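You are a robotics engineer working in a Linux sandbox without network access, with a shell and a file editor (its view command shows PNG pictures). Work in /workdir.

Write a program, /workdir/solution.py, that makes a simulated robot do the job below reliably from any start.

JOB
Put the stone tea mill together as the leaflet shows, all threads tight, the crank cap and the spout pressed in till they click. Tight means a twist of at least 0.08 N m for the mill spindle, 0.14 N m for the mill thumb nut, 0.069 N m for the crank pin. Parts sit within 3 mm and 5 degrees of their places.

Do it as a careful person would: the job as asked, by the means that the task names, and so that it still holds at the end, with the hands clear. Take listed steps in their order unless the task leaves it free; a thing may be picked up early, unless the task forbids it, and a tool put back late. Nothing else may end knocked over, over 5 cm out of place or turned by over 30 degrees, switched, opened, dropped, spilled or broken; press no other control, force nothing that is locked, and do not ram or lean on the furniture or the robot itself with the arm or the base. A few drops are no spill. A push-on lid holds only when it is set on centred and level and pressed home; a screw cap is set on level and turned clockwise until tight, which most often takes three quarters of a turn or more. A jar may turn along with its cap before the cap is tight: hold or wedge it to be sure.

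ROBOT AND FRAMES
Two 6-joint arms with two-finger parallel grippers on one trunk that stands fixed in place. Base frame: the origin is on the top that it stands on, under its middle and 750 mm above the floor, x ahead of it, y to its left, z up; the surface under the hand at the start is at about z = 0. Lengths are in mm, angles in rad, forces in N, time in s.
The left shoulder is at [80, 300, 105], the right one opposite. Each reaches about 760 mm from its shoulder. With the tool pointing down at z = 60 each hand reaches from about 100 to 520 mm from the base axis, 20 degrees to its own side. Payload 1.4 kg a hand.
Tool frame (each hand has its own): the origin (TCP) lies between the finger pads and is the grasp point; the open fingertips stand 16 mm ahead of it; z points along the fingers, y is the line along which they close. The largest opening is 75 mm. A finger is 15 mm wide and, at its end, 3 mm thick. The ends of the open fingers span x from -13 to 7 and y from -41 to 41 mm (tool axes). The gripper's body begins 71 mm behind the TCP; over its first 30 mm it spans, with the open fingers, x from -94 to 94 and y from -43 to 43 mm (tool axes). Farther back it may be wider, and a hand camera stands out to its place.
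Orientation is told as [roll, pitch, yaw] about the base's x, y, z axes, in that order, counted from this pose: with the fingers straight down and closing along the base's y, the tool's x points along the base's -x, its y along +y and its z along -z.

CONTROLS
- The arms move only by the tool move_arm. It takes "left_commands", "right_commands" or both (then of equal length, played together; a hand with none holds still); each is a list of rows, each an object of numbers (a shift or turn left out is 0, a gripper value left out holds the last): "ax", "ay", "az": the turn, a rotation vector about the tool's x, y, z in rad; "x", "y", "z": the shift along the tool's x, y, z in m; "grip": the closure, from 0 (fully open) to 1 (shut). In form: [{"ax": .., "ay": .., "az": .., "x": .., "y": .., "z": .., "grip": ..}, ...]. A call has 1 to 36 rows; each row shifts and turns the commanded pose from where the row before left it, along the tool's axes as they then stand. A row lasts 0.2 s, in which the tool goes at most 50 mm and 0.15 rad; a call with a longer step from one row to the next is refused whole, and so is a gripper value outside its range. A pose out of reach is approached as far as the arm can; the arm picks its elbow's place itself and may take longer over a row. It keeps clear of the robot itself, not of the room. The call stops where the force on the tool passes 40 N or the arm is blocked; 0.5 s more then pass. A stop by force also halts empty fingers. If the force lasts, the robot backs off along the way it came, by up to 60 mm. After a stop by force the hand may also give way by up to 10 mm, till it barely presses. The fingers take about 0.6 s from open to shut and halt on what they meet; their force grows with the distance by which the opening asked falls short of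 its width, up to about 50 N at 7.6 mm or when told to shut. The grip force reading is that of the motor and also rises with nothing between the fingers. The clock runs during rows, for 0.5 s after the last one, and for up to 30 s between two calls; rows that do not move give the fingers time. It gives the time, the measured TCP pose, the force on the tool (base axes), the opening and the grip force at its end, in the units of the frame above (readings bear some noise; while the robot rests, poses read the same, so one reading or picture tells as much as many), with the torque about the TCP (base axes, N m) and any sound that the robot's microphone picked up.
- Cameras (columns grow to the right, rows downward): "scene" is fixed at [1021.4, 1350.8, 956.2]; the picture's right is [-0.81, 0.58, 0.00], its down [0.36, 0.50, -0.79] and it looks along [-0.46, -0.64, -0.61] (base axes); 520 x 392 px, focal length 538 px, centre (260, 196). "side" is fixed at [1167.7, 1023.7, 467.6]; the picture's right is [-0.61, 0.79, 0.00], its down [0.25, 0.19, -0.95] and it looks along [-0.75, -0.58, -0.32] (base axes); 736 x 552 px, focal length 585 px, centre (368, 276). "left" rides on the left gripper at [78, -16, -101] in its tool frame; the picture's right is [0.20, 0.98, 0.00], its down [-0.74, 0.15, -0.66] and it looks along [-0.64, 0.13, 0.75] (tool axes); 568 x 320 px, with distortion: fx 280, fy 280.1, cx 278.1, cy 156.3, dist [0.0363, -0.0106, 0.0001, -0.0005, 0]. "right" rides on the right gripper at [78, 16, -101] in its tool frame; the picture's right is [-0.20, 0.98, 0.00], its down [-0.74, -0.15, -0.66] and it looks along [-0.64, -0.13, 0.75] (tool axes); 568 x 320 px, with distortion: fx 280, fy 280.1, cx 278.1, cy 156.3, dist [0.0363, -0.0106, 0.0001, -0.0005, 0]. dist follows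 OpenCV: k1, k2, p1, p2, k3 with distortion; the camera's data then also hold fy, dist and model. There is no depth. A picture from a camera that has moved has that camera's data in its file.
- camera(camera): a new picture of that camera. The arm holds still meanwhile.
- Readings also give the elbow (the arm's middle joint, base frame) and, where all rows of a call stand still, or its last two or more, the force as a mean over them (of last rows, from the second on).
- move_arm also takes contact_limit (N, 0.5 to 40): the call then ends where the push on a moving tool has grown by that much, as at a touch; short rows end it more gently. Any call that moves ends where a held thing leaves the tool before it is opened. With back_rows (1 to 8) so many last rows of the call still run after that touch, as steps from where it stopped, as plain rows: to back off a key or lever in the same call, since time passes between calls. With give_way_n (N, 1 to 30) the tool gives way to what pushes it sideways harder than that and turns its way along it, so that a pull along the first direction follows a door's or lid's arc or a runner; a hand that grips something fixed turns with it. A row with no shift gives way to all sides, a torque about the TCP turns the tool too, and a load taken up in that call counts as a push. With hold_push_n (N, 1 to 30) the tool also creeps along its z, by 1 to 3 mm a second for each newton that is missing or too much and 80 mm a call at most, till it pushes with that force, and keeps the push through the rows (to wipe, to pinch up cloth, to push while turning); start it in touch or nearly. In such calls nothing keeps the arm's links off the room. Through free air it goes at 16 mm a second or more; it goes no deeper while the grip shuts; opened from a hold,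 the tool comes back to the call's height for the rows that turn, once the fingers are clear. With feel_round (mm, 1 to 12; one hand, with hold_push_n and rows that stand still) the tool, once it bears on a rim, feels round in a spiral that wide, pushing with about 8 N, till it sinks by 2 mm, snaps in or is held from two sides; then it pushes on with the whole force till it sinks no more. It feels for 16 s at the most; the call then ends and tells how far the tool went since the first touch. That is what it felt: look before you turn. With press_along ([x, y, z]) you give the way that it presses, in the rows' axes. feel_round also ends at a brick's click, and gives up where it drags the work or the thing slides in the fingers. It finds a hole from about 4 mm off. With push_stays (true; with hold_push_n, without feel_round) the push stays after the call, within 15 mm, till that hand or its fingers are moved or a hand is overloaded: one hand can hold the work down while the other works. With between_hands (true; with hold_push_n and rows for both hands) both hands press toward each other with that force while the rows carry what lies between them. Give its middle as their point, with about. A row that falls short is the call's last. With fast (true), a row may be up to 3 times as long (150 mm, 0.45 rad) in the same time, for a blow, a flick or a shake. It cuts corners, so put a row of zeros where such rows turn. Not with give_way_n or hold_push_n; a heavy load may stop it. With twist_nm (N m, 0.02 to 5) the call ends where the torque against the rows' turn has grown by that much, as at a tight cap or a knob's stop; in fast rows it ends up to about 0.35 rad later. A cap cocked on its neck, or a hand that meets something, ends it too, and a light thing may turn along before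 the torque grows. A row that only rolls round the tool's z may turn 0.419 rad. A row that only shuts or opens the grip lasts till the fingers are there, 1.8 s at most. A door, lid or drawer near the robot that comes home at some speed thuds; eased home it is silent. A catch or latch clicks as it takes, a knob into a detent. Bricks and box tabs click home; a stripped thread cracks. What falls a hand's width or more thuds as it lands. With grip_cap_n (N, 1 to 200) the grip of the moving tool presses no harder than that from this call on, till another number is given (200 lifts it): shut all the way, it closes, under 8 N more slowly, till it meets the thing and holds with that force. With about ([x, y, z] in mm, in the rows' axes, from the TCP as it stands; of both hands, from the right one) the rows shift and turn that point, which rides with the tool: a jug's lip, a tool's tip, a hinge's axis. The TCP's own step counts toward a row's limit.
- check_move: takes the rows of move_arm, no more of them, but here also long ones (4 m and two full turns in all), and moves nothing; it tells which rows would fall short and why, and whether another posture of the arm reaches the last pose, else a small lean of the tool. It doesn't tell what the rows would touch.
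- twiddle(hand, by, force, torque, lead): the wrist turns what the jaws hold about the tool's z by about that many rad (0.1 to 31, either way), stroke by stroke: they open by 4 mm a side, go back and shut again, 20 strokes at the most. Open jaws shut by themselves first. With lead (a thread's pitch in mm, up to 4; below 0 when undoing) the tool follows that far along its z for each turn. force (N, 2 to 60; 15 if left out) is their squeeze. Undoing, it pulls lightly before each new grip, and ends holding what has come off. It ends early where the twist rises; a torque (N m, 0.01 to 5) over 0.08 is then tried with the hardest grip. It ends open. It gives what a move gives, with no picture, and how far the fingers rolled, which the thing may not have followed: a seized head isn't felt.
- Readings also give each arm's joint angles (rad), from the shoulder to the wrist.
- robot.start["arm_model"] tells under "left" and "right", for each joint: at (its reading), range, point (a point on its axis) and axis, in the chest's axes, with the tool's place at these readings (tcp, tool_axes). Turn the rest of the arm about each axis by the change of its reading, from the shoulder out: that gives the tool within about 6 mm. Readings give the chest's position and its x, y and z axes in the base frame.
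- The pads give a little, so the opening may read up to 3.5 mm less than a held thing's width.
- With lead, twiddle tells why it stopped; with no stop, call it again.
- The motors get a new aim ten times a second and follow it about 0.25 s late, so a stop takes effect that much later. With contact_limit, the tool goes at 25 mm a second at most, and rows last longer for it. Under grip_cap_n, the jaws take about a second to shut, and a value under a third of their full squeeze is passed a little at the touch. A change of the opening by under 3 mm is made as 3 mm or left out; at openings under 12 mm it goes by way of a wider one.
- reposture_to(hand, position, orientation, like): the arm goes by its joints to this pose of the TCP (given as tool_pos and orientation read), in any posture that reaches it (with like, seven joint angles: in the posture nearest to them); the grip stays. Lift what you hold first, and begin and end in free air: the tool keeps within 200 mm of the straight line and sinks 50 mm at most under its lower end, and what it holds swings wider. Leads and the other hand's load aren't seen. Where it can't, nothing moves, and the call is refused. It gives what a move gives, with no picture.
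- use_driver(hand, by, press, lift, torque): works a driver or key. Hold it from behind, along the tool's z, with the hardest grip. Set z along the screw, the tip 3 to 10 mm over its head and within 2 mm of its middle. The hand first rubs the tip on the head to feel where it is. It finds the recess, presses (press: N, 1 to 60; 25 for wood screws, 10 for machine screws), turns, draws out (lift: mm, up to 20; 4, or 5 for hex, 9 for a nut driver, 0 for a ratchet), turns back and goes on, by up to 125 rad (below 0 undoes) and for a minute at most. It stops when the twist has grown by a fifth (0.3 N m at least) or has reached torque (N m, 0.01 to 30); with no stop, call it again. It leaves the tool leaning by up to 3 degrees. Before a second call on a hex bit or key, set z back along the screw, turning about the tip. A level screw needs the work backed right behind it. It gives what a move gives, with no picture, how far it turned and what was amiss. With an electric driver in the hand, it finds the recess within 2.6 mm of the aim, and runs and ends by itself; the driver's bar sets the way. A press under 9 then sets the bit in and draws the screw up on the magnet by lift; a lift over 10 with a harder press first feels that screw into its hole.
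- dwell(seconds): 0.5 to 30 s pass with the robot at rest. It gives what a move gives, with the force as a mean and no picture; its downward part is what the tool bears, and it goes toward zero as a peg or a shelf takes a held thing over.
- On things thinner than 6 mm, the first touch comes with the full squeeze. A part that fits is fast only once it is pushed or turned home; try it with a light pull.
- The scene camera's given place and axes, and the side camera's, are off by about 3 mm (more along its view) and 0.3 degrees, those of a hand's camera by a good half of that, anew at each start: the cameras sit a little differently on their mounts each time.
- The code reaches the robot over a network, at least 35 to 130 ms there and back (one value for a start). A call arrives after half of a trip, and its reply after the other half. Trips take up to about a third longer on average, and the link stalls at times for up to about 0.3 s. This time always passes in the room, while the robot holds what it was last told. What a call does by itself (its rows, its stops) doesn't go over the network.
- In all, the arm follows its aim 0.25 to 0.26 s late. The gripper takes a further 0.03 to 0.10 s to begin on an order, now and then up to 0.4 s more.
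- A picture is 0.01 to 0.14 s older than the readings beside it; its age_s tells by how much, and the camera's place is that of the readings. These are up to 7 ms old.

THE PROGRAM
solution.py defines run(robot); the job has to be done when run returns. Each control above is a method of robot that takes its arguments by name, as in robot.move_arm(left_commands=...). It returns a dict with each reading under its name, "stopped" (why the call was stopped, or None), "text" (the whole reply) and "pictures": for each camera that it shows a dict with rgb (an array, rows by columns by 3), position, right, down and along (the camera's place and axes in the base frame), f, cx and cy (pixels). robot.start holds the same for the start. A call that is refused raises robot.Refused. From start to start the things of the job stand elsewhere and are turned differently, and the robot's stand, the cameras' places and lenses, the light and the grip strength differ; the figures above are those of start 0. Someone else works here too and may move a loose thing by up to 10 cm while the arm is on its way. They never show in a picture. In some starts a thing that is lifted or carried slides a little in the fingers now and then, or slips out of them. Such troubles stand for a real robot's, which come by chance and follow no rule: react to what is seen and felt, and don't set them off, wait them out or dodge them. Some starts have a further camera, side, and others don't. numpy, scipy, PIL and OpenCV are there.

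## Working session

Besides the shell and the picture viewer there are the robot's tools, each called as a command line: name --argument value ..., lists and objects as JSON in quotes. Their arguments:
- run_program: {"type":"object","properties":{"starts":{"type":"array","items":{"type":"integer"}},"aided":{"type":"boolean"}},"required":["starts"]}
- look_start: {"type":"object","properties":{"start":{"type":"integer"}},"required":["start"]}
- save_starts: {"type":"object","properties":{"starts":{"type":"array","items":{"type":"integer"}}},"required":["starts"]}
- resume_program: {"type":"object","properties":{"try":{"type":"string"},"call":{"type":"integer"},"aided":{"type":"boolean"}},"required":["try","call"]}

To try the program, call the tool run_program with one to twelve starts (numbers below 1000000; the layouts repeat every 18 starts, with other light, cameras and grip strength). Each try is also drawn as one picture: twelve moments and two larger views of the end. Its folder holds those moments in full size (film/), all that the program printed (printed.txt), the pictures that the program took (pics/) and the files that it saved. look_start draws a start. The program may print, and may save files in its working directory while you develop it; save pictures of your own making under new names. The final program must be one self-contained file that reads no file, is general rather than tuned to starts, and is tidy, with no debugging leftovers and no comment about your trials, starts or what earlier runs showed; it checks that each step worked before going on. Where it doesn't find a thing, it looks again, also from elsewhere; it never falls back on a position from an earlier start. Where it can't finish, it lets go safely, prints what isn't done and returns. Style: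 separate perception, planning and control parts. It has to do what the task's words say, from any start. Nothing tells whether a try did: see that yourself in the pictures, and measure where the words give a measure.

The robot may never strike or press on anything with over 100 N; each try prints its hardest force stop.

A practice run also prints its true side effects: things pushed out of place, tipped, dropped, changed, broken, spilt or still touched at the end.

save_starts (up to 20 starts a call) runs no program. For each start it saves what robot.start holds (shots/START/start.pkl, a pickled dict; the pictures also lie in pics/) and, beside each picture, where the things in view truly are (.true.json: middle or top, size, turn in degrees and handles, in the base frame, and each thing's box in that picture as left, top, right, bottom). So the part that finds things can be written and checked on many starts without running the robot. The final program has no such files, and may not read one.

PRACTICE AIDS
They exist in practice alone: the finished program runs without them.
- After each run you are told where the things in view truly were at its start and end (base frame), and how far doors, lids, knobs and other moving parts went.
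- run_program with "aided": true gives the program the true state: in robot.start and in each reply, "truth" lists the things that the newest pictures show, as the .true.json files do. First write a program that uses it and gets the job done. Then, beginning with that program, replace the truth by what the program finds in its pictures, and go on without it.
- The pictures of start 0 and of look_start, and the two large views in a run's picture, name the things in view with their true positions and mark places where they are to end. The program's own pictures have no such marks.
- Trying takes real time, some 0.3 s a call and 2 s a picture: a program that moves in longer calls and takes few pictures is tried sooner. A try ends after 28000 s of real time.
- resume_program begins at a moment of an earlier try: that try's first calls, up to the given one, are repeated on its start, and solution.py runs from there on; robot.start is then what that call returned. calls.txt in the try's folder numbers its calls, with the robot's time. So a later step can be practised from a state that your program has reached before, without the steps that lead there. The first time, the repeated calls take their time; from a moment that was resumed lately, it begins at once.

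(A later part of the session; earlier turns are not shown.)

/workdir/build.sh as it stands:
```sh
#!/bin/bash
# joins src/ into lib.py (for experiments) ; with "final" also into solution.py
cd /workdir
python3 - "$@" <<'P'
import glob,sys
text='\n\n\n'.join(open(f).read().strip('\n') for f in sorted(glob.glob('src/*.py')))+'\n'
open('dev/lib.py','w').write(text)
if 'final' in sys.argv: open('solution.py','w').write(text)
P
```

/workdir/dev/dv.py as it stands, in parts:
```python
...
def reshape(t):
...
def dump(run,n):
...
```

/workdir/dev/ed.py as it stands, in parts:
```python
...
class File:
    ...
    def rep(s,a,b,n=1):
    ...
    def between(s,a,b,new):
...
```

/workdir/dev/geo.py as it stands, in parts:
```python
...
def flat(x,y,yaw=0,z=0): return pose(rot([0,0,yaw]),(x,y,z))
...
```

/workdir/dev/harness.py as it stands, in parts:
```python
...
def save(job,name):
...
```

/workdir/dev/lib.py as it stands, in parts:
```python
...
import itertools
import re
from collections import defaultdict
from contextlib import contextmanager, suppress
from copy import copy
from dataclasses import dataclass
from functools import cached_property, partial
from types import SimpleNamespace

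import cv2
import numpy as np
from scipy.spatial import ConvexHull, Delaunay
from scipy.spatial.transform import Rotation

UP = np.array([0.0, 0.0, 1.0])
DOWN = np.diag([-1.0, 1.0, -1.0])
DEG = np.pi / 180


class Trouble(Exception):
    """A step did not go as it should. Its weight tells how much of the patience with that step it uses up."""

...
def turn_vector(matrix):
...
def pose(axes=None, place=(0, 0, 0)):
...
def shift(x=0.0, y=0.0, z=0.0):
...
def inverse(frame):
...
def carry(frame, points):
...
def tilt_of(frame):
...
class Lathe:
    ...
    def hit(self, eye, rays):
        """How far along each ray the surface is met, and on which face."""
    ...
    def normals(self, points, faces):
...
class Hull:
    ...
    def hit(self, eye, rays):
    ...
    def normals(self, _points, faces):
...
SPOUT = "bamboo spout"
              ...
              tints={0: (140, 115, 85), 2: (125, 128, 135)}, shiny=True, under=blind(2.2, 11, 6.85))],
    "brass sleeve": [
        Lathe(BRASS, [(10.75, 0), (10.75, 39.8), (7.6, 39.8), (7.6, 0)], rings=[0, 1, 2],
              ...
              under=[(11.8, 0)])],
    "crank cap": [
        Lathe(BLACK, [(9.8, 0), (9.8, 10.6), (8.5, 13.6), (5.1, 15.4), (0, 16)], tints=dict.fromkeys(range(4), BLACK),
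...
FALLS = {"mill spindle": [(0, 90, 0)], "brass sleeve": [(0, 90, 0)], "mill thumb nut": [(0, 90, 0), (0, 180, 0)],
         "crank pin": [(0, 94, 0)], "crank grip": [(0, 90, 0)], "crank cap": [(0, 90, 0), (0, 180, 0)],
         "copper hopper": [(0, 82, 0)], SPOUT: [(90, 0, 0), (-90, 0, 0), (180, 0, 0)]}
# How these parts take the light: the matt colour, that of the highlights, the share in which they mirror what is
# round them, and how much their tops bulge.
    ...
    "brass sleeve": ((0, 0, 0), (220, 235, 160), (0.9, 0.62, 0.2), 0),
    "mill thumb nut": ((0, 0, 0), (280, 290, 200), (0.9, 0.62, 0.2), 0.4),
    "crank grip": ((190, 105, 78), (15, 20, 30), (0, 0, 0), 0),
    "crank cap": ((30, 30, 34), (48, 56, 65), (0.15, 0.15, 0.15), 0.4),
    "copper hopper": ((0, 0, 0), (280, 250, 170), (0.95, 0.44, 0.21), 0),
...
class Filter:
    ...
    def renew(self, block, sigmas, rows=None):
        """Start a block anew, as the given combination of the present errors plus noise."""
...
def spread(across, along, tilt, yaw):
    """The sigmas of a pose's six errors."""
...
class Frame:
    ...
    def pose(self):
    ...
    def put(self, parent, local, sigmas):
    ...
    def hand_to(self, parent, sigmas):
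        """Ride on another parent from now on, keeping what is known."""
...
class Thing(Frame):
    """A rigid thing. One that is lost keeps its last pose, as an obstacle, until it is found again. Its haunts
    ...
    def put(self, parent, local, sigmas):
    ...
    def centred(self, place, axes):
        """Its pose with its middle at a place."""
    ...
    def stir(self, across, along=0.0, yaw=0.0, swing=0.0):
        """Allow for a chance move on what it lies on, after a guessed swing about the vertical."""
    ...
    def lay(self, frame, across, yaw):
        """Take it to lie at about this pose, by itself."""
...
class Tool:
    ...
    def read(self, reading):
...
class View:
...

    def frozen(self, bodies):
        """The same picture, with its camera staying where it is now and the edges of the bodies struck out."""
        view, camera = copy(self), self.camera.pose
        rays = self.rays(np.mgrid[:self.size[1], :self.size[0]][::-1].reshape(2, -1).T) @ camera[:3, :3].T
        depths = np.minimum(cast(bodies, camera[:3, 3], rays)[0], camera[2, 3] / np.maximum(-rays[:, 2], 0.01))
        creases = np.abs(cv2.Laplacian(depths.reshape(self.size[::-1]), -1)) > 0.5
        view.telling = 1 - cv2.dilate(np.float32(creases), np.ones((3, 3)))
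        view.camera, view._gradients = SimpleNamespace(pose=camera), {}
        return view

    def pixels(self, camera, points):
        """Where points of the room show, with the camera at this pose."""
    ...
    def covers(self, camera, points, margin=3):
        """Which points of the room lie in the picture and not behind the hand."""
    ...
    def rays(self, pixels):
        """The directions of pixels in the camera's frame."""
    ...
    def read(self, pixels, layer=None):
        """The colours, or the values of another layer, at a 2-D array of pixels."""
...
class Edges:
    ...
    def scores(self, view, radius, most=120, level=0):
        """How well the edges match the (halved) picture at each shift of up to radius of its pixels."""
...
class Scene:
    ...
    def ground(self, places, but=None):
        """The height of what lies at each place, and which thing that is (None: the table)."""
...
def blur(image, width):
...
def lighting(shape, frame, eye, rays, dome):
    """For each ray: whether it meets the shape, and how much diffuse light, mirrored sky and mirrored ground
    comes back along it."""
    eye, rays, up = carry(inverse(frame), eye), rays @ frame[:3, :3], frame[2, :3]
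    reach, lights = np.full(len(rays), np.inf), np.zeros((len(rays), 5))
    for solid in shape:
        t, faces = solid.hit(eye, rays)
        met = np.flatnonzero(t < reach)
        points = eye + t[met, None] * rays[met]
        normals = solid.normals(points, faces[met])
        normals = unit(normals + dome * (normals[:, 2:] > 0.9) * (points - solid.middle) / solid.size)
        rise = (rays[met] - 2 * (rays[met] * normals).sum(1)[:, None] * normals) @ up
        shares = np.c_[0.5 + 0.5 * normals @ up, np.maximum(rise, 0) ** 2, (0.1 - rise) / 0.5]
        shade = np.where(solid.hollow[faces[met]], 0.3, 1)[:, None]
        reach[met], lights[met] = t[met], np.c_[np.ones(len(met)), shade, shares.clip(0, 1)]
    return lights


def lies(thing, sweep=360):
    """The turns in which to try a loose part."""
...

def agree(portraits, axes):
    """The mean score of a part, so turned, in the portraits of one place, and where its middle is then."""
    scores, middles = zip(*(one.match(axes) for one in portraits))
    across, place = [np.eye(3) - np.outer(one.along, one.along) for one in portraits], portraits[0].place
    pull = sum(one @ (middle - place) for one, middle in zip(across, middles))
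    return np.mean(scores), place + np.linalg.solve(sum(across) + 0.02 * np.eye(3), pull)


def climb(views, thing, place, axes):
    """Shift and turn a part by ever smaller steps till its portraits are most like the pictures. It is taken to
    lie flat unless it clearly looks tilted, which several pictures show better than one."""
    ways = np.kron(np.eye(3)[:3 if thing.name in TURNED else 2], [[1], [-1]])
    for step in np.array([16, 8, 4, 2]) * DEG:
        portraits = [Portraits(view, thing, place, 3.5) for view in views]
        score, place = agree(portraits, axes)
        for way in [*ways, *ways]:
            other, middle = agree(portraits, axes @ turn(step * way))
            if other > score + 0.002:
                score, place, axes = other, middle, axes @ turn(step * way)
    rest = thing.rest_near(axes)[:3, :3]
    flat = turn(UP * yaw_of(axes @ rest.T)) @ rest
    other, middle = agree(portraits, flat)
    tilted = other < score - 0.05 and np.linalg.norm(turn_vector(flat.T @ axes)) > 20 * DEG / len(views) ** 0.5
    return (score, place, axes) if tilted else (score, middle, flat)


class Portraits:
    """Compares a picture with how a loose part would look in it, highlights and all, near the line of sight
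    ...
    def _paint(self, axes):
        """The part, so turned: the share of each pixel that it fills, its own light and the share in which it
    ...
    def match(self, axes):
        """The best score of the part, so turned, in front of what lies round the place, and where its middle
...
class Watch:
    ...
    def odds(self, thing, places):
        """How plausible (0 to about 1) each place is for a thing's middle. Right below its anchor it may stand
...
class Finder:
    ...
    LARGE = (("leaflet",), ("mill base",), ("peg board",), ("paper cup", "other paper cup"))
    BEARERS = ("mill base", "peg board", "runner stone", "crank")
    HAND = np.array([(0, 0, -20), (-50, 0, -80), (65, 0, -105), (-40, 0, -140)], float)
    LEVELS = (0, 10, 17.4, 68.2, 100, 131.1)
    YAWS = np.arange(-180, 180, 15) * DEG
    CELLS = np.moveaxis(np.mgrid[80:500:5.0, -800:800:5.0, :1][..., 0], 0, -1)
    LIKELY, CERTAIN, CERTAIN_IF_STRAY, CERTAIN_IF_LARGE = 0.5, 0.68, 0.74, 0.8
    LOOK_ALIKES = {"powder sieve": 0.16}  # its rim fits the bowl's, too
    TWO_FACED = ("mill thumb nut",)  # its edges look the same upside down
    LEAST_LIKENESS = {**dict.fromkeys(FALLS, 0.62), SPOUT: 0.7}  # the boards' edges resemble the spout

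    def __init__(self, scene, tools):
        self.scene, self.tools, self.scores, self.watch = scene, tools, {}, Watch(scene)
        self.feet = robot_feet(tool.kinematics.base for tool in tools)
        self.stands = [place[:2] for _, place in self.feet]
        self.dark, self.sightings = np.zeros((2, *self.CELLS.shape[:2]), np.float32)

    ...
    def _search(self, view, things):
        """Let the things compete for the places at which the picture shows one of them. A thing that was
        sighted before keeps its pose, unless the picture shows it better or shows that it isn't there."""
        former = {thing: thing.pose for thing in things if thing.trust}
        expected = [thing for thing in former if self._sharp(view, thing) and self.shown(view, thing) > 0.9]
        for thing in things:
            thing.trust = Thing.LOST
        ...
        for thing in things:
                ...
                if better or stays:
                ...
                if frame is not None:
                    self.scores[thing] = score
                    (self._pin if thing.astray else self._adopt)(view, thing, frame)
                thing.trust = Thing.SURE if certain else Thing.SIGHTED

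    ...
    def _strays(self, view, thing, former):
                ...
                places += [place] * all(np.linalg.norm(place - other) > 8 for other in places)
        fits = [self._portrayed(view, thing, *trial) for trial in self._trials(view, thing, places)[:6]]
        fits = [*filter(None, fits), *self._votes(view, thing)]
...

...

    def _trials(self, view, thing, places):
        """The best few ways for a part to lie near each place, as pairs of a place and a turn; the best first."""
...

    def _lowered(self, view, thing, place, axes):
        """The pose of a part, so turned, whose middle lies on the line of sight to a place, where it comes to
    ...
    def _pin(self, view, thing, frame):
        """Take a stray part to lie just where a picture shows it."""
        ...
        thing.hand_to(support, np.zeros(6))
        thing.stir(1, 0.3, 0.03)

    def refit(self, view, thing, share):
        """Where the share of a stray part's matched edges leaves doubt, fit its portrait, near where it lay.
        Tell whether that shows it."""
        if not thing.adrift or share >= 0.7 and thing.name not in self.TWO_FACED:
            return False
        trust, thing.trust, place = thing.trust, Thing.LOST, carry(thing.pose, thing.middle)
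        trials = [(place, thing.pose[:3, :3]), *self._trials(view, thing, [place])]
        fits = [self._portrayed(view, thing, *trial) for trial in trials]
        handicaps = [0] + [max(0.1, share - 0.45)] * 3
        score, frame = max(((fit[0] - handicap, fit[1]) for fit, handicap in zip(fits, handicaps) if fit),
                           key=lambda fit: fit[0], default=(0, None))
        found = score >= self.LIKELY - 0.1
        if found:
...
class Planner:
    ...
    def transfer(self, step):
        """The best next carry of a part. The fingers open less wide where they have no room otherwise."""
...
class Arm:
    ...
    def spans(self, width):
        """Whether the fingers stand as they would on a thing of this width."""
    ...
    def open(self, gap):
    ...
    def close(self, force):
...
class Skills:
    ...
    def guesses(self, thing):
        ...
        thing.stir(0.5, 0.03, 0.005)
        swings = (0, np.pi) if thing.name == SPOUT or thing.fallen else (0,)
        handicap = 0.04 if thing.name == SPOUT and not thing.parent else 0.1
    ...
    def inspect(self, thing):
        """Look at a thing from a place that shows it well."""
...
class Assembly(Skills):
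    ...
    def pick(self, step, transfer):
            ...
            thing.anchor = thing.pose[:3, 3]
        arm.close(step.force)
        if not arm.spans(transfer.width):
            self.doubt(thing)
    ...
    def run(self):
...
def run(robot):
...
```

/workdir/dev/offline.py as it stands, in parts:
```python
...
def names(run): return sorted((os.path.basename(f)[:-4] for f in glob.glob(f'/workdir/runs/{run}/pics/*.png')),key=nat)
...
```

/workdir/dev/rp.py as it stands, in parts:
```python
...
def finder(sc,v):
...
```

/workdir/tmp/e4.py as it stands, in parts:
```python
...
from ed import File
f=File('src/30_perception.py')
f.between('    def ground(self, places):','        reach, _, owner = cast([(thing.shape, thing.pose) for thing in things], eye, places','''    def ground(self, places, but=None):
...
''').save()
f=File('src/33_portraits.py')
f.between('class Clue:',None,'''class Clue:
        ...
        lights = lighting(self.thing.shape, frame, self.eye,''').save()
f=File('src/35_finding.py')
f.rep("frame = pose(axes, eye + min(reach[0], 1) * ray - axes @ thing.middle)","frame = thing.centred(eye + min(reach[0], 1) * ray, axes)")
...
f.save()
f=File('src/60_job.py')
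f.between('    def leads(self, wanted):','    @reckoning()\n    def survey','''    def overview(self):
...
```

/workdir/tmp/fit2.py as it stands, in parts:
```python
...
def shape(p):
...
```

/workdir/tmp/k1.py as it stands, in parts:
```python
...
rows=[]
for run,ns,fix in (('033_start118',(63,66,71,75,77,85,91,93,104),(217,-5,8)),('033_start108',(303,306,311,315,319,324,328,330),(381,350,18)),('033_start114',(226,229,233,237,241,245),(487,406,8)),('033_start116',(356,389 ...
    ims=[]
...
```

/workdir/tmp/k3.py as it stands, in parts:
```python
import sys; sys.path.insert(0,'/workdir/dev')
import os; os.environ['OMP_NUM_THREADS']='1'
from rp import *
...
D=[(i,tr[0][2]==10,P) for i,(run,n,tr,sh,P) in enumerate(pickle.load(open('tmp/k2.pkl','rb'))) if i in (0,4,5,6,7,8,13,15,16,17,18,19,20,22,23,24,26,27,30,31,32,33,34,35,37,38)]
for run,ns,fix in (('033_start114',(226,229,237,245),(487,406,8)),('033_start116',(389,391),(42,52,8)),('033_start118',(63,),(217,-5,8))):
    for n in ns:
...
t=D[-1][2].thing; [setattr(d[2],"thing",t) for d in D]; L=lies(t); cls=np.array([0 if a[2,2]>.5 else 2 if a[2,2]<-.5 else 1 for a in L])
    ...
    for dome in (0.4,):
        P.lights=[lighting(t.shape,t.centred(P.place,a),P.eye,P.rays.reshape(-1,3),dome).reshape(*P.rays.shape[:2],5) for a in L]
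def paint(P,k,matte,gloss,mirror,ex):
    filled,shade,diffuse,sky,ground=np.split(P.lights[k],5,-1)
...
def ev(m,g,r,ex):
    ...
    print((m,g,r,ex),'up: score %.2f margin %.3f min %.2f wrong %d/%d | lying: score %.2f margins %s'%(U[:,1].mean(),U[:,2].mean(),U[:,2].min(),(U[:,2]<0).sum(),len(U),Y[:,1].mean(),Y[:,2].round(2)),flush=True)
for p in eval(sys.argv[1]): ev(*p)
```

```bash
cd /workdir; cat > tmp/k4.py <<'P'
exec(open('tmp/k3.py').read().split('# light layers')[0])
def geom(P,place,a):
    fr=t.centred(place,a); eye=carry(inverse(fr),P.eye); rays=P.rays.reshape(-1,3)@fr[:3,:3]; s=t.shape[0]
    tt,f=s.hit(eye,rays); m=np.isfinite(tt); pts=eye+tt[m,None]*rays[m]; n=s.normals(pts,f[m]); up=fr[2,:3]
    return m,n@up,(rays[m]-2*(rays[m]*n).sum(1)[:,None]*n)@up,-(rays[m]*n).sum(1),pts,f[m]
rows=[[],[],[]];X=[]
for i,ly,P in D:
    ks=np.flatnonzero(cls==int(ly)); sc=[P.match(L[k]) for k in ks]; b=int(np.argmax([s[0] for s in sc])); k=ks[b]; place=sc[b][1]
    ko=np.flatnonzero(cls!=int(ly)); so=[P.match(L[k]) for k in ko]; bo=int(np.argmax([s[0] for s in so]))
    seen=P.seen[P.inner]; p0=P.place; ims=[seen]
    for a,pl in ((L[k],place),(L[ko[bo]],so[bo][1])):
        P.place=pl; f,lit,mi=P._paint(a); P.place=p0; bg=np.median(seen,(0,1)); ims.append(blur(1.3*lit+mi*bg+(1-f)*bg,1))
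    if i in (4,6,8,15,16,19,26,30,32,35,37,229,389):
        for r,im in zip(rows,ims): r.append(cv2.resize(np.float32(im),(90,90),interpolation=cv2.INTER_CUBIC)[:,:,::-1]*1.6)
    m,nu,rise,nv,pts,f=geom(P,place,L[k]); g=seen.reshape(-1,3)[m].mean(1); X.append(np.c_[nu,rise,nv,g/g.mean(),np.full(len(g),ly),f,pts[:,2]])
cv2.imwrite('tmp/k4.png',np.vstack([np.hstack(r) for r in rows]).clip(0,255).astype(np.uint8))
X=np.vstack(X); X=X[X[:,2]>.35]
for ly in (0,1):
  Z=X[X[:,4]==ly]; print('lying' if ly else 'upright','rows n.up, cols rise',[-1,-.5,0,.3,.6,.8,.9])
  for lo,hi in((-1,-.2),(-.2,.2),(.2,.6),(.6,.85),(.85,.95),(.95,1.01)):
    print('%5.2f'%lo,' '.join('%5.2f'%Z[s,3].mean() if (s:=(Z[:,0]>=lo)&(Z[:,0]<hi)&(Z[:,1]>=a)&(Z[:,1]<b)).sum()>8 else '    -' for a,b in zip([-1,-.5,0,.3,.6,.8,.9],[-.5,0,.3,.6,.8,.9,1.01])))
P
python3 tmp/k4.py
```

```text
upright rows n.up, cols rise [-1, -0.5, 0, 0.3, 0.6, 0.8, 0.9]
-1.00     -     -     -     -     -     -     -
-0.20  0.54  0.57     -     -     -     -     -
 0.20  0.74  0.76  0.86  1.09     -     -     -
 0.60     -     -     -     -     -     -     -
 0.85     -  1.19  1.10  1.13  1.28  1.55  1.77
 0.95     -     -  1.30  1.47  1.59  1.71  1.71
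lying rows n.up, cols rise [-1, -0.5, 0, 0.3, 0.6, 0.8, 0.9]
-1.00     -     -     -     -     -     -     -
-0.20  0.69     -     -     -     -     -     -
 0.20  0.57  0.57  0.71     -     -     -     -
 0.60     -  0.93  0.93  0.96  1.13  1.34     -
 0.85     -     -  1.17  1.20  1.22  1.40  1.51
 0.95     -     -     -  1.04  1.33  1.42  1.53
```

View /workdir/tmp/k4.png

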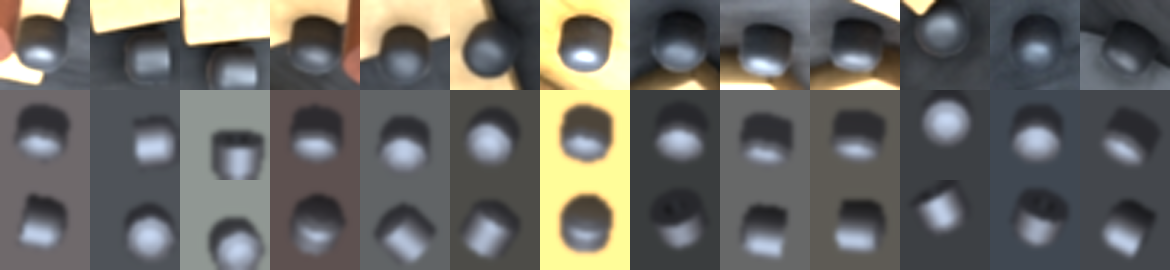

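```bash
cd /workdir; grep -n '"mill thumb nut": \[' -A4 src/20_models.py | head -6; cat > tmp/k5.py <<'P'
src=open('tmp/k3.py').read(); exec(src.split('# light layers')[0])
import inspect
exec('def paint'+src.split('def paint')[1].split('for p in eval')[0])
L0=inspect.getsource(lib.lighting)
for thr,dome,rad in eval(sys.argv[1]):
    g=dict(vars(lib)); s=L0.replace('> 0.9)','> %s)'%thr)
    if rad: s=s.replace('(points - solid.middle)','(points - solid.middle) * (1, 1, 0)')
    exec(s,g)
    for _,_,P in D: P.lights=[g['lighting'](t.shape,t.centred(P.place,a),P.eye,P.rays.reshape(-1,3),dome).reshape(*P.rays.shape[:2],5) for a in L]
    for p in ((30,56,.15,1),(20,56,.1,1),(25,50,.1,2)):
        print((thr,dome,rad),end=' '); ev(*p)
P
(python3 tmp/k5.py "[(.3,1,0),(.3,3,0),(.8,1,1)]" > tmp/k3a.out 2>&1 &) ; python3 tmp/k5.py "[(.3,.6,1),(.3,1.2,1),(.3,2,1)]"; sleep 3; cat tmp/k3a.out
```

```text
48:    "mill thumb nut": [
49-        Lathe(BRASS, [(8.7, 0), (8.7, 5.1), (13, 5.1), (13, 16.3), (11.1, 17), (0, 17)], rings=[0, 2, 3], sides=[0, 2],
50-              tints=dict(enumerate([(160, 100, 20)] * 3 + [(215, 175, 60)] * 2)), under=blind(4.2, 12, 8.7))],
51-    "crank pin": [
52-        Lathe(STEEL, [(9, 0), (9, 12.3), (5.9, 12.3), (5.9, 56.1), (3, 56.1), (3, 65.1), (0, 65.1)],
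--
(0.3, 0.6, 1) (30, 56, 0.15, 1) up: score 0.73 margin 0.000 min -0.12 wrong 11/28 | lying: score 0.59 margins [0.03 0.04 0.03 0.05 0.07]
(0.3, 0.6, 1) (20, 56, 0.1, 1) up: score 0.73 margin -0.002 min -0.10 wrong 13/28 | lying: score 0.62 margins [0.05 0.16 0.06 0.07 0.04]
(0.3, 0.6, 1) (25, 50, 0.1, 2) up: score 0.73 margin -0.001 min -0.13 wrong 11/28 | lying: score 0.62 margins [0.01 0.14 0.04 0.07 0.03]
(0.3, 1.2, 1) (30, 56, 0.15, 1) up: score 0.73 margin -0.005 min -0.12 wrong 13/28 | lying: score 0.59 margins [0.06 0.07 0.03 0.06 0.03]
(0.3, 1.2, 1) (20, 56, 0.1, 1) up: score 0.71 margin -0.009 min -0.12 wrong 14/28 | lying: score 0.61 margins [0.12 0.23 0.11 0.09 0.04]
(0.3, 1.2, 1) (25, 50, 0.1, 2) up: score 0.72 margin -0.008 min -0.13 wrong 13/28 | lying: score 0.62 margins [0.08 0.19 0.09 0.06 0.03]
(0.3, 2, 1) (30, 56, 0.15, 1) up: score 0.71 margin -0.014 min -0.15 wrong 17/28 | lying: score 0.58 margins [ 0.08  0.12  0.07  0.05 -0.  ]
(0.3, 2, 1) (20, 56, 0.1, 1) up: score 0.69 margin -0.033 min -0.25 wrong 17/28 | lying: score 0.61 margins [0.19 0.31 0.18 0.17 0.07]
(0.3, 2, 1) (25, 50, 0.1, 2) up: score 0.70 margin -0.028 min -0.18 wrong 17/28 | lying: score 0.61 margins [0.14 0.27 0.14 0.1  0.03]
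(0.3, 1, 0) (30, 56, 0.15, 1) up: score 0.73 margin -0.006 min -0.13 wrong 13/28 | lying: score 0.60 margins [0.02 0.03 0.05 0.05 0.09]
(0.3, 1, 0) (20, 56, 0.1, 1) up: score 0.72 margin -0.009 min -0.11 wrong 12/28 | lying: score 0.63 margins [0.06 0.12 0.06 0.07 0.06]
(0.3, 1, 0) (25, 50, 0.1, 2) up: score 0.73 margin -0.009 min -0.14 wrong 15/28 | lying: score 0.63 margins [0.02 0.12 0.05 0.08 0.05]
(0.3, 3, 0) (30, 56, 0.15, 1) up: score 0.73 margin -0.007 min -0.13 wrong 13/28 | lying: score 0.59 margins [0.03 0.04 0.04 0.05 0.08]
(0.3, 3, 0) (20, 56, 0.1, 1) up: score 0.72 margin -0.010 min -0.11 wrong 14/28 | lying: score 0.63 margins [0.07 0.15 0.07 0.06 0.06]
(0.3, 3, 0) (25, 50, 0.1, 2) up: score 0.73 margin -0.007 min -0.13 wrong 14/28 | lying: score 0.63 margins [0.02 0.13 0.05 0.07 0.04]
(0.8, 1, 1) (30, 56, 0.15, 1) up: score 0.72 margin -0.011 min -0.13 wrong 13/28 | lying: score 0.59 margins [0.07 0.07 0.03 0.06 0.05]
(0.8, 1, 1) (20, 56, 0.1, 1) up: score 0.71 margin -0.014 min -0.11 wrong 15/28 | lying: score 0.62 margins [0.11 0.2  0.1  0.09 0.04]
(0.8, 1, 1) (25, 50, 0.1, 2) up: score 0.72 margin -0.013 min -0.13 wrong 14/28 | lying: score 0.63 margins [0.07 0.18 0.08 0.07 0.04]
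```

```bash
cd /workdir; grep -n "self.haunts\|self.anchor" src/30_perception.py | head; sed -n 92,110p src/30_perception.py; cat > tmp/e1.py <<'P'
import sys; sys.path.insert(0,'/workdir/dev')
from ed import File
f=File('src/30_perception.py')
f.rep('''    def frozen(self, bodies):
        """The same picture, with its camera staying where it is now and the edges of the bodies struck out."""
        view, camera = copy(self), self.camera.pose
''','''    def shifted(self, offset):
        """The same picture, with its camera staying at this offset from where it is now."""
        view = copy(self)
        view.camera, view._gradients = SimpleNamespace(pose=shift(*offset) @ self.camera.pose), {}
        return view

    def frozen(self, bodies):
        """The same picture, with its camera staying where it is now and the edges of the bodies struck out."""
        view, camera = self.shifted((0, 0, 0)), self.camera.pose
''')
f.rep('''        view.camera, view._gradients = SimpleNamespace(pose=camera), {}
        return view

    def pixels''','''        return view

    def pixels''')
f.save()
f=File('src/20_models.py')
f.rep('''# How these parts take the light''','''ALIKE_AT_BOTH_ENDS = ("brass sleeve", "crank grip", "crank cap")
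# How these parts take the light''')
f.save()
f=File('src/35_finding.py')
f.rep('''TWO_FACED = ("mill thumb nut",)  # its edges look the same upside down''','''AMBIGUOUS = ("mill thumb nut", "crank cap")  # their edges look much the same in other poses''')
f.rep('''        self.feet = robot_feet''','''        self.albums = defaultdict(list)  # the pictures of each stray part as it lies, with its middle as the origin
        self.feet = robot_feet''')
f.rep('''                    self.scores[thing] = score
''','''                    self.scores[thing], self.albums[thing] = score, []
''')
f.rep('''        fits = [self._portrayed(view, thing, *trial) for trial in self._trials(view, thing, places)[:6]]''','''        fits = [self._portrayed([view], thing, *trial) for trial in self._trials([view], thing, places)[:6]]''')
f.between('''    def _trials(self, view''','''    def _lowered(''','''    def _trials(self, views, thing, places):
        """The best few ways for a part to lie near each place, as pairs of a place and a turn; the best first."""
        trials = []
        for place in places:
            if views[0].covers(views[0].camera.pose, place):
                portraits = [Portraits(view, thing, place, 5 + thing.size / 5) for view in views]
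                trials += sorted(((*agree(portraits, axes), axes) for axes in lies(thing)), key=lambda one: -one[0])[:3]
        return [trial[1:] for trial in sorted(trials, key=lambda one: -one[0] - 0.2 * self.watch.odds(thing, one[1]))]

    def _portrayed(self, views, thing, place, axes):
        """The score, on the scale of the edges' scores, and the pose that a trial leads to, if any. All the
        pictures tell the turn; the first one tells the place."""
        frame = self._lowered(views[0], thing, place, axes)
        if frame is not None:
            score, place, axes = climb(views, thing, carry(frame, thing.middle), axes)
            here, place = Portraits(views[0], thing, place, 4).match(axes) if views[1:] else (score, place)
            score, frame = min(score, here + 0.1), self._lowered(views[0], thing, place, axes)
        least = self.LEAST_LIKENESS[thing.name] / len(views) ** 0.1
        return None if frame is None else (self.LIKELY + 2 * (score - least), frame)

''')
f.rep('''        thing.stir(1, 0.3, 0.03)
''','''        thing.stir(1, 0.3, 0.03)
        self.albums[thing].append(view.shifted(-carry(frame, thing.middle)))
''')
f.between('''    def refit(self''','''        score, frame = max(((fit''','''    def refit(self, view, thing, share):
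        """Where the share of a stray part's matched edges leaves doubt, fit its portraits in this picture and
        the last few, near where it lay. Tell whether that shows it."""
        cocked = thing.astray and thing.parent is self.scene["peg board"] and share < 0.45
        if not (cocked or thing.adrift and (share < 0.7 or thing.name in self.AMBIGUOUS)):
            return False
        trust, thing.trust, place = thing.trust, Thing.LOST, carry(thing.pose, thing.middle)
        views = [view] + [earlier.shifted(place) for earlier in self.albums[thing][-3:]]
        trials = [(place, thing.pose[:3, :3]), *self._trials(views, thing, [place])]
        fits = [self._portrayed(views, thing, *trial) for trial in trials]
        handicaps = [0] + [max(0.1, share - 0.45) / len(views)] * 3
''')
f.save()
f=File('src/60_job.py')
f.rep('''        swings = (0, np.pi) if thing.name == SPOUT or thing.fallen else (0,)''','''        swings = (0, np.pi) if thing.name == SPOUT or thing.fallen and thing.name not in ALIKE_AT_BOTH_ENDS else (0,)''')
f.rep('''        arm.close(step.force)
        if not arm.spans(transfer.width):''','''        self.finder.albums[thing] = []
        arm.close(step.force)
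        if not arm.spans(transfer.width):''')
f.save()
P
cat dev/ed.py; python3 tmp/e1.py && ./build.sh && grep -n "TWO_FACED\|_trials(\|_portrayed(" dev/lib.py dev/harness.py | cut -c1-150
cat > tmp/k6.py <<'P'
import sys; sys.path.insert(0,'/workdir/dev')
import os; os.environ['OMP_NUM_THREADS']='1'
from rp import *
cv2.setNumThreads(1)
def seq(run,name,ns,fix,tilt0=None,yaw0=0):
    album=[]; axes=None; out=[]
    for n in ns:
        sc,v=dump(run,n); renew(sc); F=finder(sc,v); t=sc[name]; F.albums[t]=album; t0=time.time()
        if t.anchor is None: t.anchor=np.array(fix,float)
        if axes is None:
            t.trust=0; fits=[f for f in (F._portrayed([v],t,*tr) for tr in F._trials([v],t,[np.array(fix,float)])) if f]
            if not fits: out.append('%d none'%n); continue
            s,fr=max(fits,key=lambda f:f[0]); F._pin(v,t,fr); ok='%.2f'%s
        else:
            par=sc.ground(np.array([fix],float),t)[1][0]; t.put(None,t.centred(np.array(fix,float),axes),spread(1,1,.01,.01)); t.hand_to(par,np.zeros(6)); t.trust=2
            ok='T' if F.refit(v,t,.44 if name=='brass sleeve' else .55) else 'F'
        d=0 if axes is None else np.degrees(np.arccos(np.clip(axes[:,2]@t.pose[:3,2],-1,1)))
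        axes=t.pose[:3,:3]; out.append('%d:%s t%.0f d%.0f %s'%(n,ok,tilt_of(t.pose)/DEG,d,carry(t.pose,t.middle).round().astype(int)))
    print(run[-3:],name,'%.1fs'%(time.time()-t0),' | '.join(out),flush=True)
C='crank cap'
S=[('033_start118',C,(63,66,71,75,77,85,91,93),(216,-4,8)),('033_start108',C,(303,306,311,315,319,324,328),(381,350,18)),
('033_start114',C,(226,229,233,237,241),(486,405,8)),('033_start116',C,(356,389,391),(42,52,8)),
('033_start111',C,(411,414,419),(343,359,10)),('033_start111','brass sleeve',(297,300,314,324,334),(267,307,32))]
for a in S[int(sys.argv[1])::2]: seq(*a)
P
(python3 tmp/k6.py 0 > tmp/k3a.out 2>&1 &) ; python3 tmp/k6.py 1; sleep 8; cat tmp/k3a.out
```

```text
96:        self.anchor, self.haunts = None, []
124:        return self.anchor is not None and self.name in FALLS
129:        haunts = [host.pose @ local for host, local in self.haunts if host.known and not self.fallen]
134:            self.anchor = self.pose[:3, 3]
143:        return 1 if self.anchor is None else 1 / (1 + (((places - self.anchor)[..., :2] / 250) ** 2).sum(-1) ** 2)

    def __init__(self, estimate, name, shape):
        super().__init__(estimate)
        self.name, self.shape, self.trust = name, shape, Thing.LOST
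        self.anchor, self.haunts = None, []
        self.corners = np.vstack([solid.corners for solid in shape])
        self.middle, self.size = ball_round(self.corners)
        self.outline = self.corners[ConvexHull(self.corners).vertices]
        self.rests = [np.eye(4)] + [laid(self.corners, np.array(fall) * DEG) for fall in FALLS.get(name, ())]

    @property
    def known(self):
        return self.nominal is not None and (not isinstance(self.parent, Thing) or self.parent.known)

    @property
    def lost(self):
        return self.trust == Thing.LOST or isinstance(self.parent, Thing) and self.parent.lost

    def rest_near(self, axes):
"""tiny editing helpers"""
class File:
    def __init__(s,p): s.p='/workdir/'+p; s.t=open(s.p).read()
    def rep(s,a,b,n=1):
        assert s.t.count(a)>=1,('missing',a[:70]); assert n==0 or s.t.count(a)==n,('count',s.t.count(a),a[:70]); s.t=s.t.replace(a,b); return s
    def between(s,a,b,new):
        i=s.t.index(a); j=s.t.index(b,i+len(a)) if b else len(s.t); s.t=s.t[:i]+new+s.t[j:]; return s
    def save(s): open(s.p,'w').write(s.t)
dev/lib.py:1620:        fits = [self._portrayed([view], thing, *trial) for trial in self._trials([view], thing, places)[:6]]
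dev/lib.py:1633:    def _trials(self, views, thing, places):
dev/lib.py:1642:    def _portrayed(self, views, thing, place, axes):
dev/lib.py:1681:        trials = [(place, thing.pose[:3, :3]), *self._trials(views, thing, [place])]
dev/lib.py:1682:        fits = [self._portrayed(views, thing, *trial) for trial in trials]
108 crank cap 5.0s 303:0.88 t0 d0 [381 349  17] | 306:T t90 d90 [379 347  19] | 311:T t0 d90 [384 359   8] | 315:T t0 d0 [379 348  17] | 319:T t0 d0 [382 349  17] | 324:T t0 d0 [381 348  17] | 328:T t58 d58 [378 350  20]
116 crank cap 3.6s 356:0.96 t90 d0 [43 52 10] | 389:T t90 d4 [45 53 10] | 391:T t90 d4 [44 53 10]
111 brass sleeve 7.6s 297:0.64 t0 d0 [268 310  30] | 300:T t13 d13 [268 307  31] | 314:T t14 d1 [267 308  32] | 324:T t13 d0 [267 308  32] | 334:T t12 d1 [268 308  31]
118 crank cap 4.6s 63:0.85 t90 d0 [216  -5  10] | 66:T t90 d0 [215  -2  10] | 71:T t90 d0 [216  -5  10] | 75:T t0 d90 [222  -7   8] | 77:T t29 d29 [214  -2  11] | 85:T t27 d4 [219  -6  11] | 91:T t27 d0 [215   0  11] | 93:F t27 d0 [216  -4   8]
114 crank cap 4.3s 226:0.97 t90 d0 [485 400  10] | 229:T t0 d90 [488 406   8] | 233:T t0 d0 [489 405   8] | 237:T t0 d0 [489 404   8] | 241:T t0 d0 [489 406   8]
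111 crank cap 3.8s 411:0.72 t121 d0 [346 358  10] | 414:T t114 d16 [344 357  10] | 419:T t114 d0 [345 360  10]
```

```bash
cd /workdir; cat > tmp/e2.py <<'P'
import sys; sys.path.insert(0,'/workdir/dev')
from ed import File
f=File('src/20_models.py')
f.rep('''"crank cap": ((30, 30, 34), (48, 56, 65), (0.15, 0.15, 0.15), 0.4),''','''"crank cap": ((20, 20, 23), (48, 56, 65), (0.1, 0.1, 0.1), 1.2),''')
f.rep('''(280, 290, 200), (0.9, 0.62, 0.2), 0.4),''','''(280, 290, 200), (0.9, 0.62, 0.2), 0.33),''')
f.save()
f=File('src/33_portraits.py')
f.rep('''(normals[:, 2:] > 0.9) * (points - solid.middle) / solid.size)''','''(normals[:, 2:] > 0.3) * (points - solid.middle) * (1, 1, 0) / solid.size)''')
f.rep('''def agree(portraits, axes):''','''def favour(thing, axes):
    """What a turn adds to a part's score. The cap is squat and tends to land standing, and from any one side it
    looks much the same lying."""
    return 0.07 * ((axes[2, 2] > 0.97) - 0.5) * (thing.name == "crank cap")


def agree(portraits, axes):''')
f.rep('''    tilted = other < score - 0.05 and np.linalg.norm(turn_vector(flat.T @ axes)) > 20 * DEG / len(views) ** 0.5
''','''    tilted = (other + favour(thing, flat) < score + favour(thing, axes) - 0.05
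              and np.linalg.norm(turn_vector(flat.T @ axes)) > 20 * DEG / len(views) ** 0.5)
''')
f.save()
f=File('src/35_finding.py')
f.rep('''                trials += sorted(((*agree(portraits, axes), axes) for axes in lies(thing)), key=lambda one: -one[0])[:3]
''','''                ways = [(*agree(portraits, axes), axes) for axes in lies(thing)]
                trials += sorted(ways, key=lambda one: -one[0] - favour(thing, one[2]))[:3]
''')
f.rep('''        least = self.LEAST_LIKENESS[thing.name] / len(views) ** 0.1
''','''        least = self.LEAST_LIKENESS[thing.name] / len(views) ** 0.1 - favour(thing, axes)
''')
f.save()
s=open('tmp/k6.py').read()
s=s.replace("for a in S[int","""import re
def auto(runs):
    out=[]
    for f in runs:
        run=f.split('/')[1]; cur=None; prev=''
        for l in open(f):
            m=re.match(r'TRUTH (\\w+) call (\\d+) \\(\\[(.*?)\\], (.*?)\\) est \\((.*?)\\) tilt (\\d+)',l)
            if m:
                tr=np.array(eval(m[3])); est=np.array(eval(m[5]),float)
                if not(cur and cur[1]==m[1] and np.linalg.norm(cur[4]-tr)<2): cur=[run,m[1],[],np.r_[est[:2],tr[2]],tr,False,int(m[6])]; out.append(cur)
                if np.linalg.norm((tr-est)[:2])>14: cur[2]=[]; cur=None
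            if 'pick.close' in l or l.startswith('====='): cur=None
            m=re.match(r' *(\\d+) +need (\\w+)=',l)
            if m and cur and m[2]==cur[1] and 'reach_for.look' in prev: cur[2].append(int(m[1]))
            if cur and re.match(r' *\\d+ +refit '+cur[1],l): cur[5]=True
            prev=l
    N={n.split()[-1]:n for n in FALLS}
    return [(c[0],N[c[1]],c[2][:3],c[3]) for c in out if c[5] and len(c[2])>1 and c[1] in N]
if len(sys.argv)>2: S=auto(sorted(glob.glob('runs/033_*/log.txt')))+[a for a in auto(sorted(glob.glob('runs/029_*/log.txt'))) if a[1]==C]
for a in S[int""").replace("print(run[-3:],name,","print(run[-3:],name,'z%d'%fix[2],")
open('tmp/k6.py','w').write(s)
P
python3 tmp/e2.py && ./build.sh; awk 'length>120' dev/lib.py; (python3 tmp/k6.py 0 > tmp/k3a.out 2>&1 &) ; python3 tmp/k6.py 1; sleep 8; cat tmp/k3a.out; echo; (timeout 170 python3 tmp/k6.py 0 a > tmp/k3a.out 2>&1 &) ; timeout 170 python3 tmp/k6.py 1 a; sleep 5; cat tmp/k3a.out
```

```text
108 crank cap z18 4.8s 303:0.87 t0 d0 [381 349  17] | 306:T t90 d90 [379 348  19] | 311:T t0 d90 [384 358   8] | 315:T t0 d0 [379 348  17] | 319:T t0 d0 [381 349  17] | 324:T t0 d0 [380 348  17] | 328:T t0 d0 [381 349  17]
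116 crank cap z8 3.7s 356:0.92 t0 d0 [42 51  8] | 389:T t0 d0 [41 48  8] | 391:T t0 d0 [39 47  8]
111 brass sleeve z32 7.3s 297:0.64 t0 d0 [268 310  30] | 300:T t13 d13 [268 307  31] | 314:T t14 d1 [267 308  32] | 324:T t13 d0 [267 308  32] | 334:T t12 d1 [268 308  31]
118 crank cap z8 4.9s 63:0.76 t90 d0 [218  -4  10] | 66:T t90 d57 [217  -1  10] | 71:T t90 d15 [218  -4  10] | 75:T t0 d90 [221  -6   8] | 77:T t0 d0 [222  -4   8] | 85:T t0 d0 [221  -7   8] | 91:T t0 d0 [218  -5   8] | 93:T t0 d0 [218  -5   8]
114 crank cap z8 5.1s 226:0.96 t0 d0 [487 402   8] | 229:T t0 d0 [488 406   8] | 233:T t0 d0 [489 405   8] | 237:T t0 d0 [489 404   8] | 241:T t0 d0 [489 406   8]
111 crank cap z10 3.9s 411:0.68 t118 d0 [343 358  10] | 414:T t120 d3 [344 357  10] | 419:T t109 d11 [344 360  10]

108 crank cap z18 3.4s 306:0.91 t0 d0 [390 363   8] | 311:T t0 d0 [384 358   8] | 315:T t0 d0 [379 348  17]
109 mill thumb nut z18 2.9s 123:0.71 t0 d0 [222 109  18] | 125:T t0 d0 [223 108  18]
111 crank pin z17 3.3s 46:0.94 t94 d0 [289 253  17] | 48:T t94 d2 [290 251  17]
111 mill thumb nut z18 2.2s 257:0.99 t0 d0 [394 295  18] | 259:T t0 d0 [394 296  18]
112 mill thumb nut z18 0.1s 226 none | 228 none
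112 crank pin z17 4.2s 358:0.92 t94 d0 [389 361  17] | 360:T t94 d2 [390 364  17]
114 crank cap z8 4.1s 229:1.01 t0 d0 [487 407   8] | 233:T t0 d0 [489 406   8] | 237:T t0 d0 [489 404   8]
115 mill thumb nut z8 3.1s 330:0.60 t90 d0 [ 435 -319   13] | 332:T t90 d18 [ 435 -320   13]
116 brass sleeve z21 0.4s 279 none | 294 none | 296 none
119 mill spindle z30 4.2s 385:0.33 t90 d0 [ 496 -314    7] | 387:F t90 d0 [ 467 -282   30]
108 mill thumb nut z18 2.8s 40:0.97 t0 d0 [386 293  18] | 42:T t0 d0 [387 293  19]
109 mill thumb nut z18 2.6s 109:0.82 t0 d0 [213 150  18] | 111:F t0 d0 [213 151  18]
109 mill spindle z7 4.2s 319:0.66 t90 d0 [548 160   7] | 321:T t90 d2 [547 163   6]
111 crank grip z22 5.9s 177:0.13 t0 d0 [329 356  22] | 182:T t54 d54 [330 356  22] | 184:T t60 d6 [330 355  21]
111 crank cap z8 3.9s 378:0.94 t0 d0 [412 371   8] | 383:T t0 d0 [413 372   8] | 387:T t0 d0 [414 374   8]
112 mill spindle z30 3.6s 270:0.67 t90 d0 [444 532   7] | 272:F t90 d0 [421 477  30]
114 mill thumb nut z23 0.1s 85 none | 87 none
114 mill spindle z7 3.9s 336:0.46 t90 d0 [205 238   7] | 338:T t90 d0 [207 240   7]
115 mill thumb nut z8 2.4s 352:0.57 t0 d0 [ 432 -320    9] | 354:T t0 d0 [ 433 -322    9]
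```

```bash
cd /workdir; python3 - <<'P'
import ast,re,collections
s=open('dev/lib.py').read(); T=ast.parse(s); words=collections.Counter(re.findall(r'[A-Za-z_]\w*',s)); names=[]
for n in ast.walk(T):
    if isinstance(n,(ast.FunctionDef,ast.ClassDef)): names.append(n.name)
    if isinstance(n,ast.Name) and isinstance(n.ctx,ast.Store): names.append(n.id)
    if isinstance(n,ast.Attribute) and isinstance(n.ctx,ast.Store): names.append(n.attr)
    if isinstance(n,ast.alias): names.append((n.asname or n.name).split('.')[0])
print('used once:',sorted({n for n in names if words[n]<2}))
import builtins
known=set(names)|set(dir(builtins))|{a.arg for n in ast.walk(T) if isinstance(n,ast.arguments) for a in n.args+n.kwonlyargs+[x for x in (n.vararg,n.kwarg) if x]}|{n.name for n in ast.walk(T) if isinstance(n,ast.ExceptHandler)}
print('undefined:',{n.id for n in ast.walk(T) if isinstance(n,ast.Name) and n.id not in known})
print([l.strip() for l in s.splitlines() if re.search(r'\bopen\(|pickle|truth|print\(',l) and 'arm.open' not in l and 'def open' not in l])
P
for i in $(seq 40); do [ -s tmp/m7.out ] && break; sleep 5; done; cat tmp/m7.out; ./build.sh final; cp solution.py tmp/solution_034.py; rm -rf tmp/src_034; cp -r src tmp/src_034; python3 -c "import solution; print('ok')"; wc -l solution.py; sed -n 1,32p solution.py
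```

```text
used once: ['__getitem__', '__len__']
undefined: set()
['print(f"Stopped at the {step.name}: {trouble}.")', 'print("Not fitted: " + ", ".join(missing) + "." if missing else "The mill is put together.")']
The mill is put together.
([], np.float64(-0.1), 613) 170.35412621498108
ok
3031 solution.py
"""Assemble the stone tea mill in the leaflet's order.

Perception fits edge models of the parts to the pictures, or shaded portraits where a part has fallen, and
keeps one Kalman estimate of all poses and of the arms' own errors. Planning picks an arm, a lean and a clear
path for each step. Control moves, feels and checks. Lengths are in mm, angles in rad, forces in N.
"""
import itertools
import re
from collections import defaultdict
from contextlib import contextmanager, suppress
from copy import copy
from dataclasses import dataclass
from functools import cached_property, partial
from types import SimpleNamespace

import cv2
import numpy as np
from scipy.spatial import ConvexHull, Delaunay
from scipy.spatial.transform import Rotation

UP = np.array([0.0, 0.0, 1.0])
DOWN = np.diag([-1.0, 1.0, -1.0])
DEG = np.pi / 180


class Trouble(Exception):
    """A step did not go as it should. Its weight tells how much of the patience with that step it uses up."""

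    weight = 1.0


class Blocked(Trouble):
```

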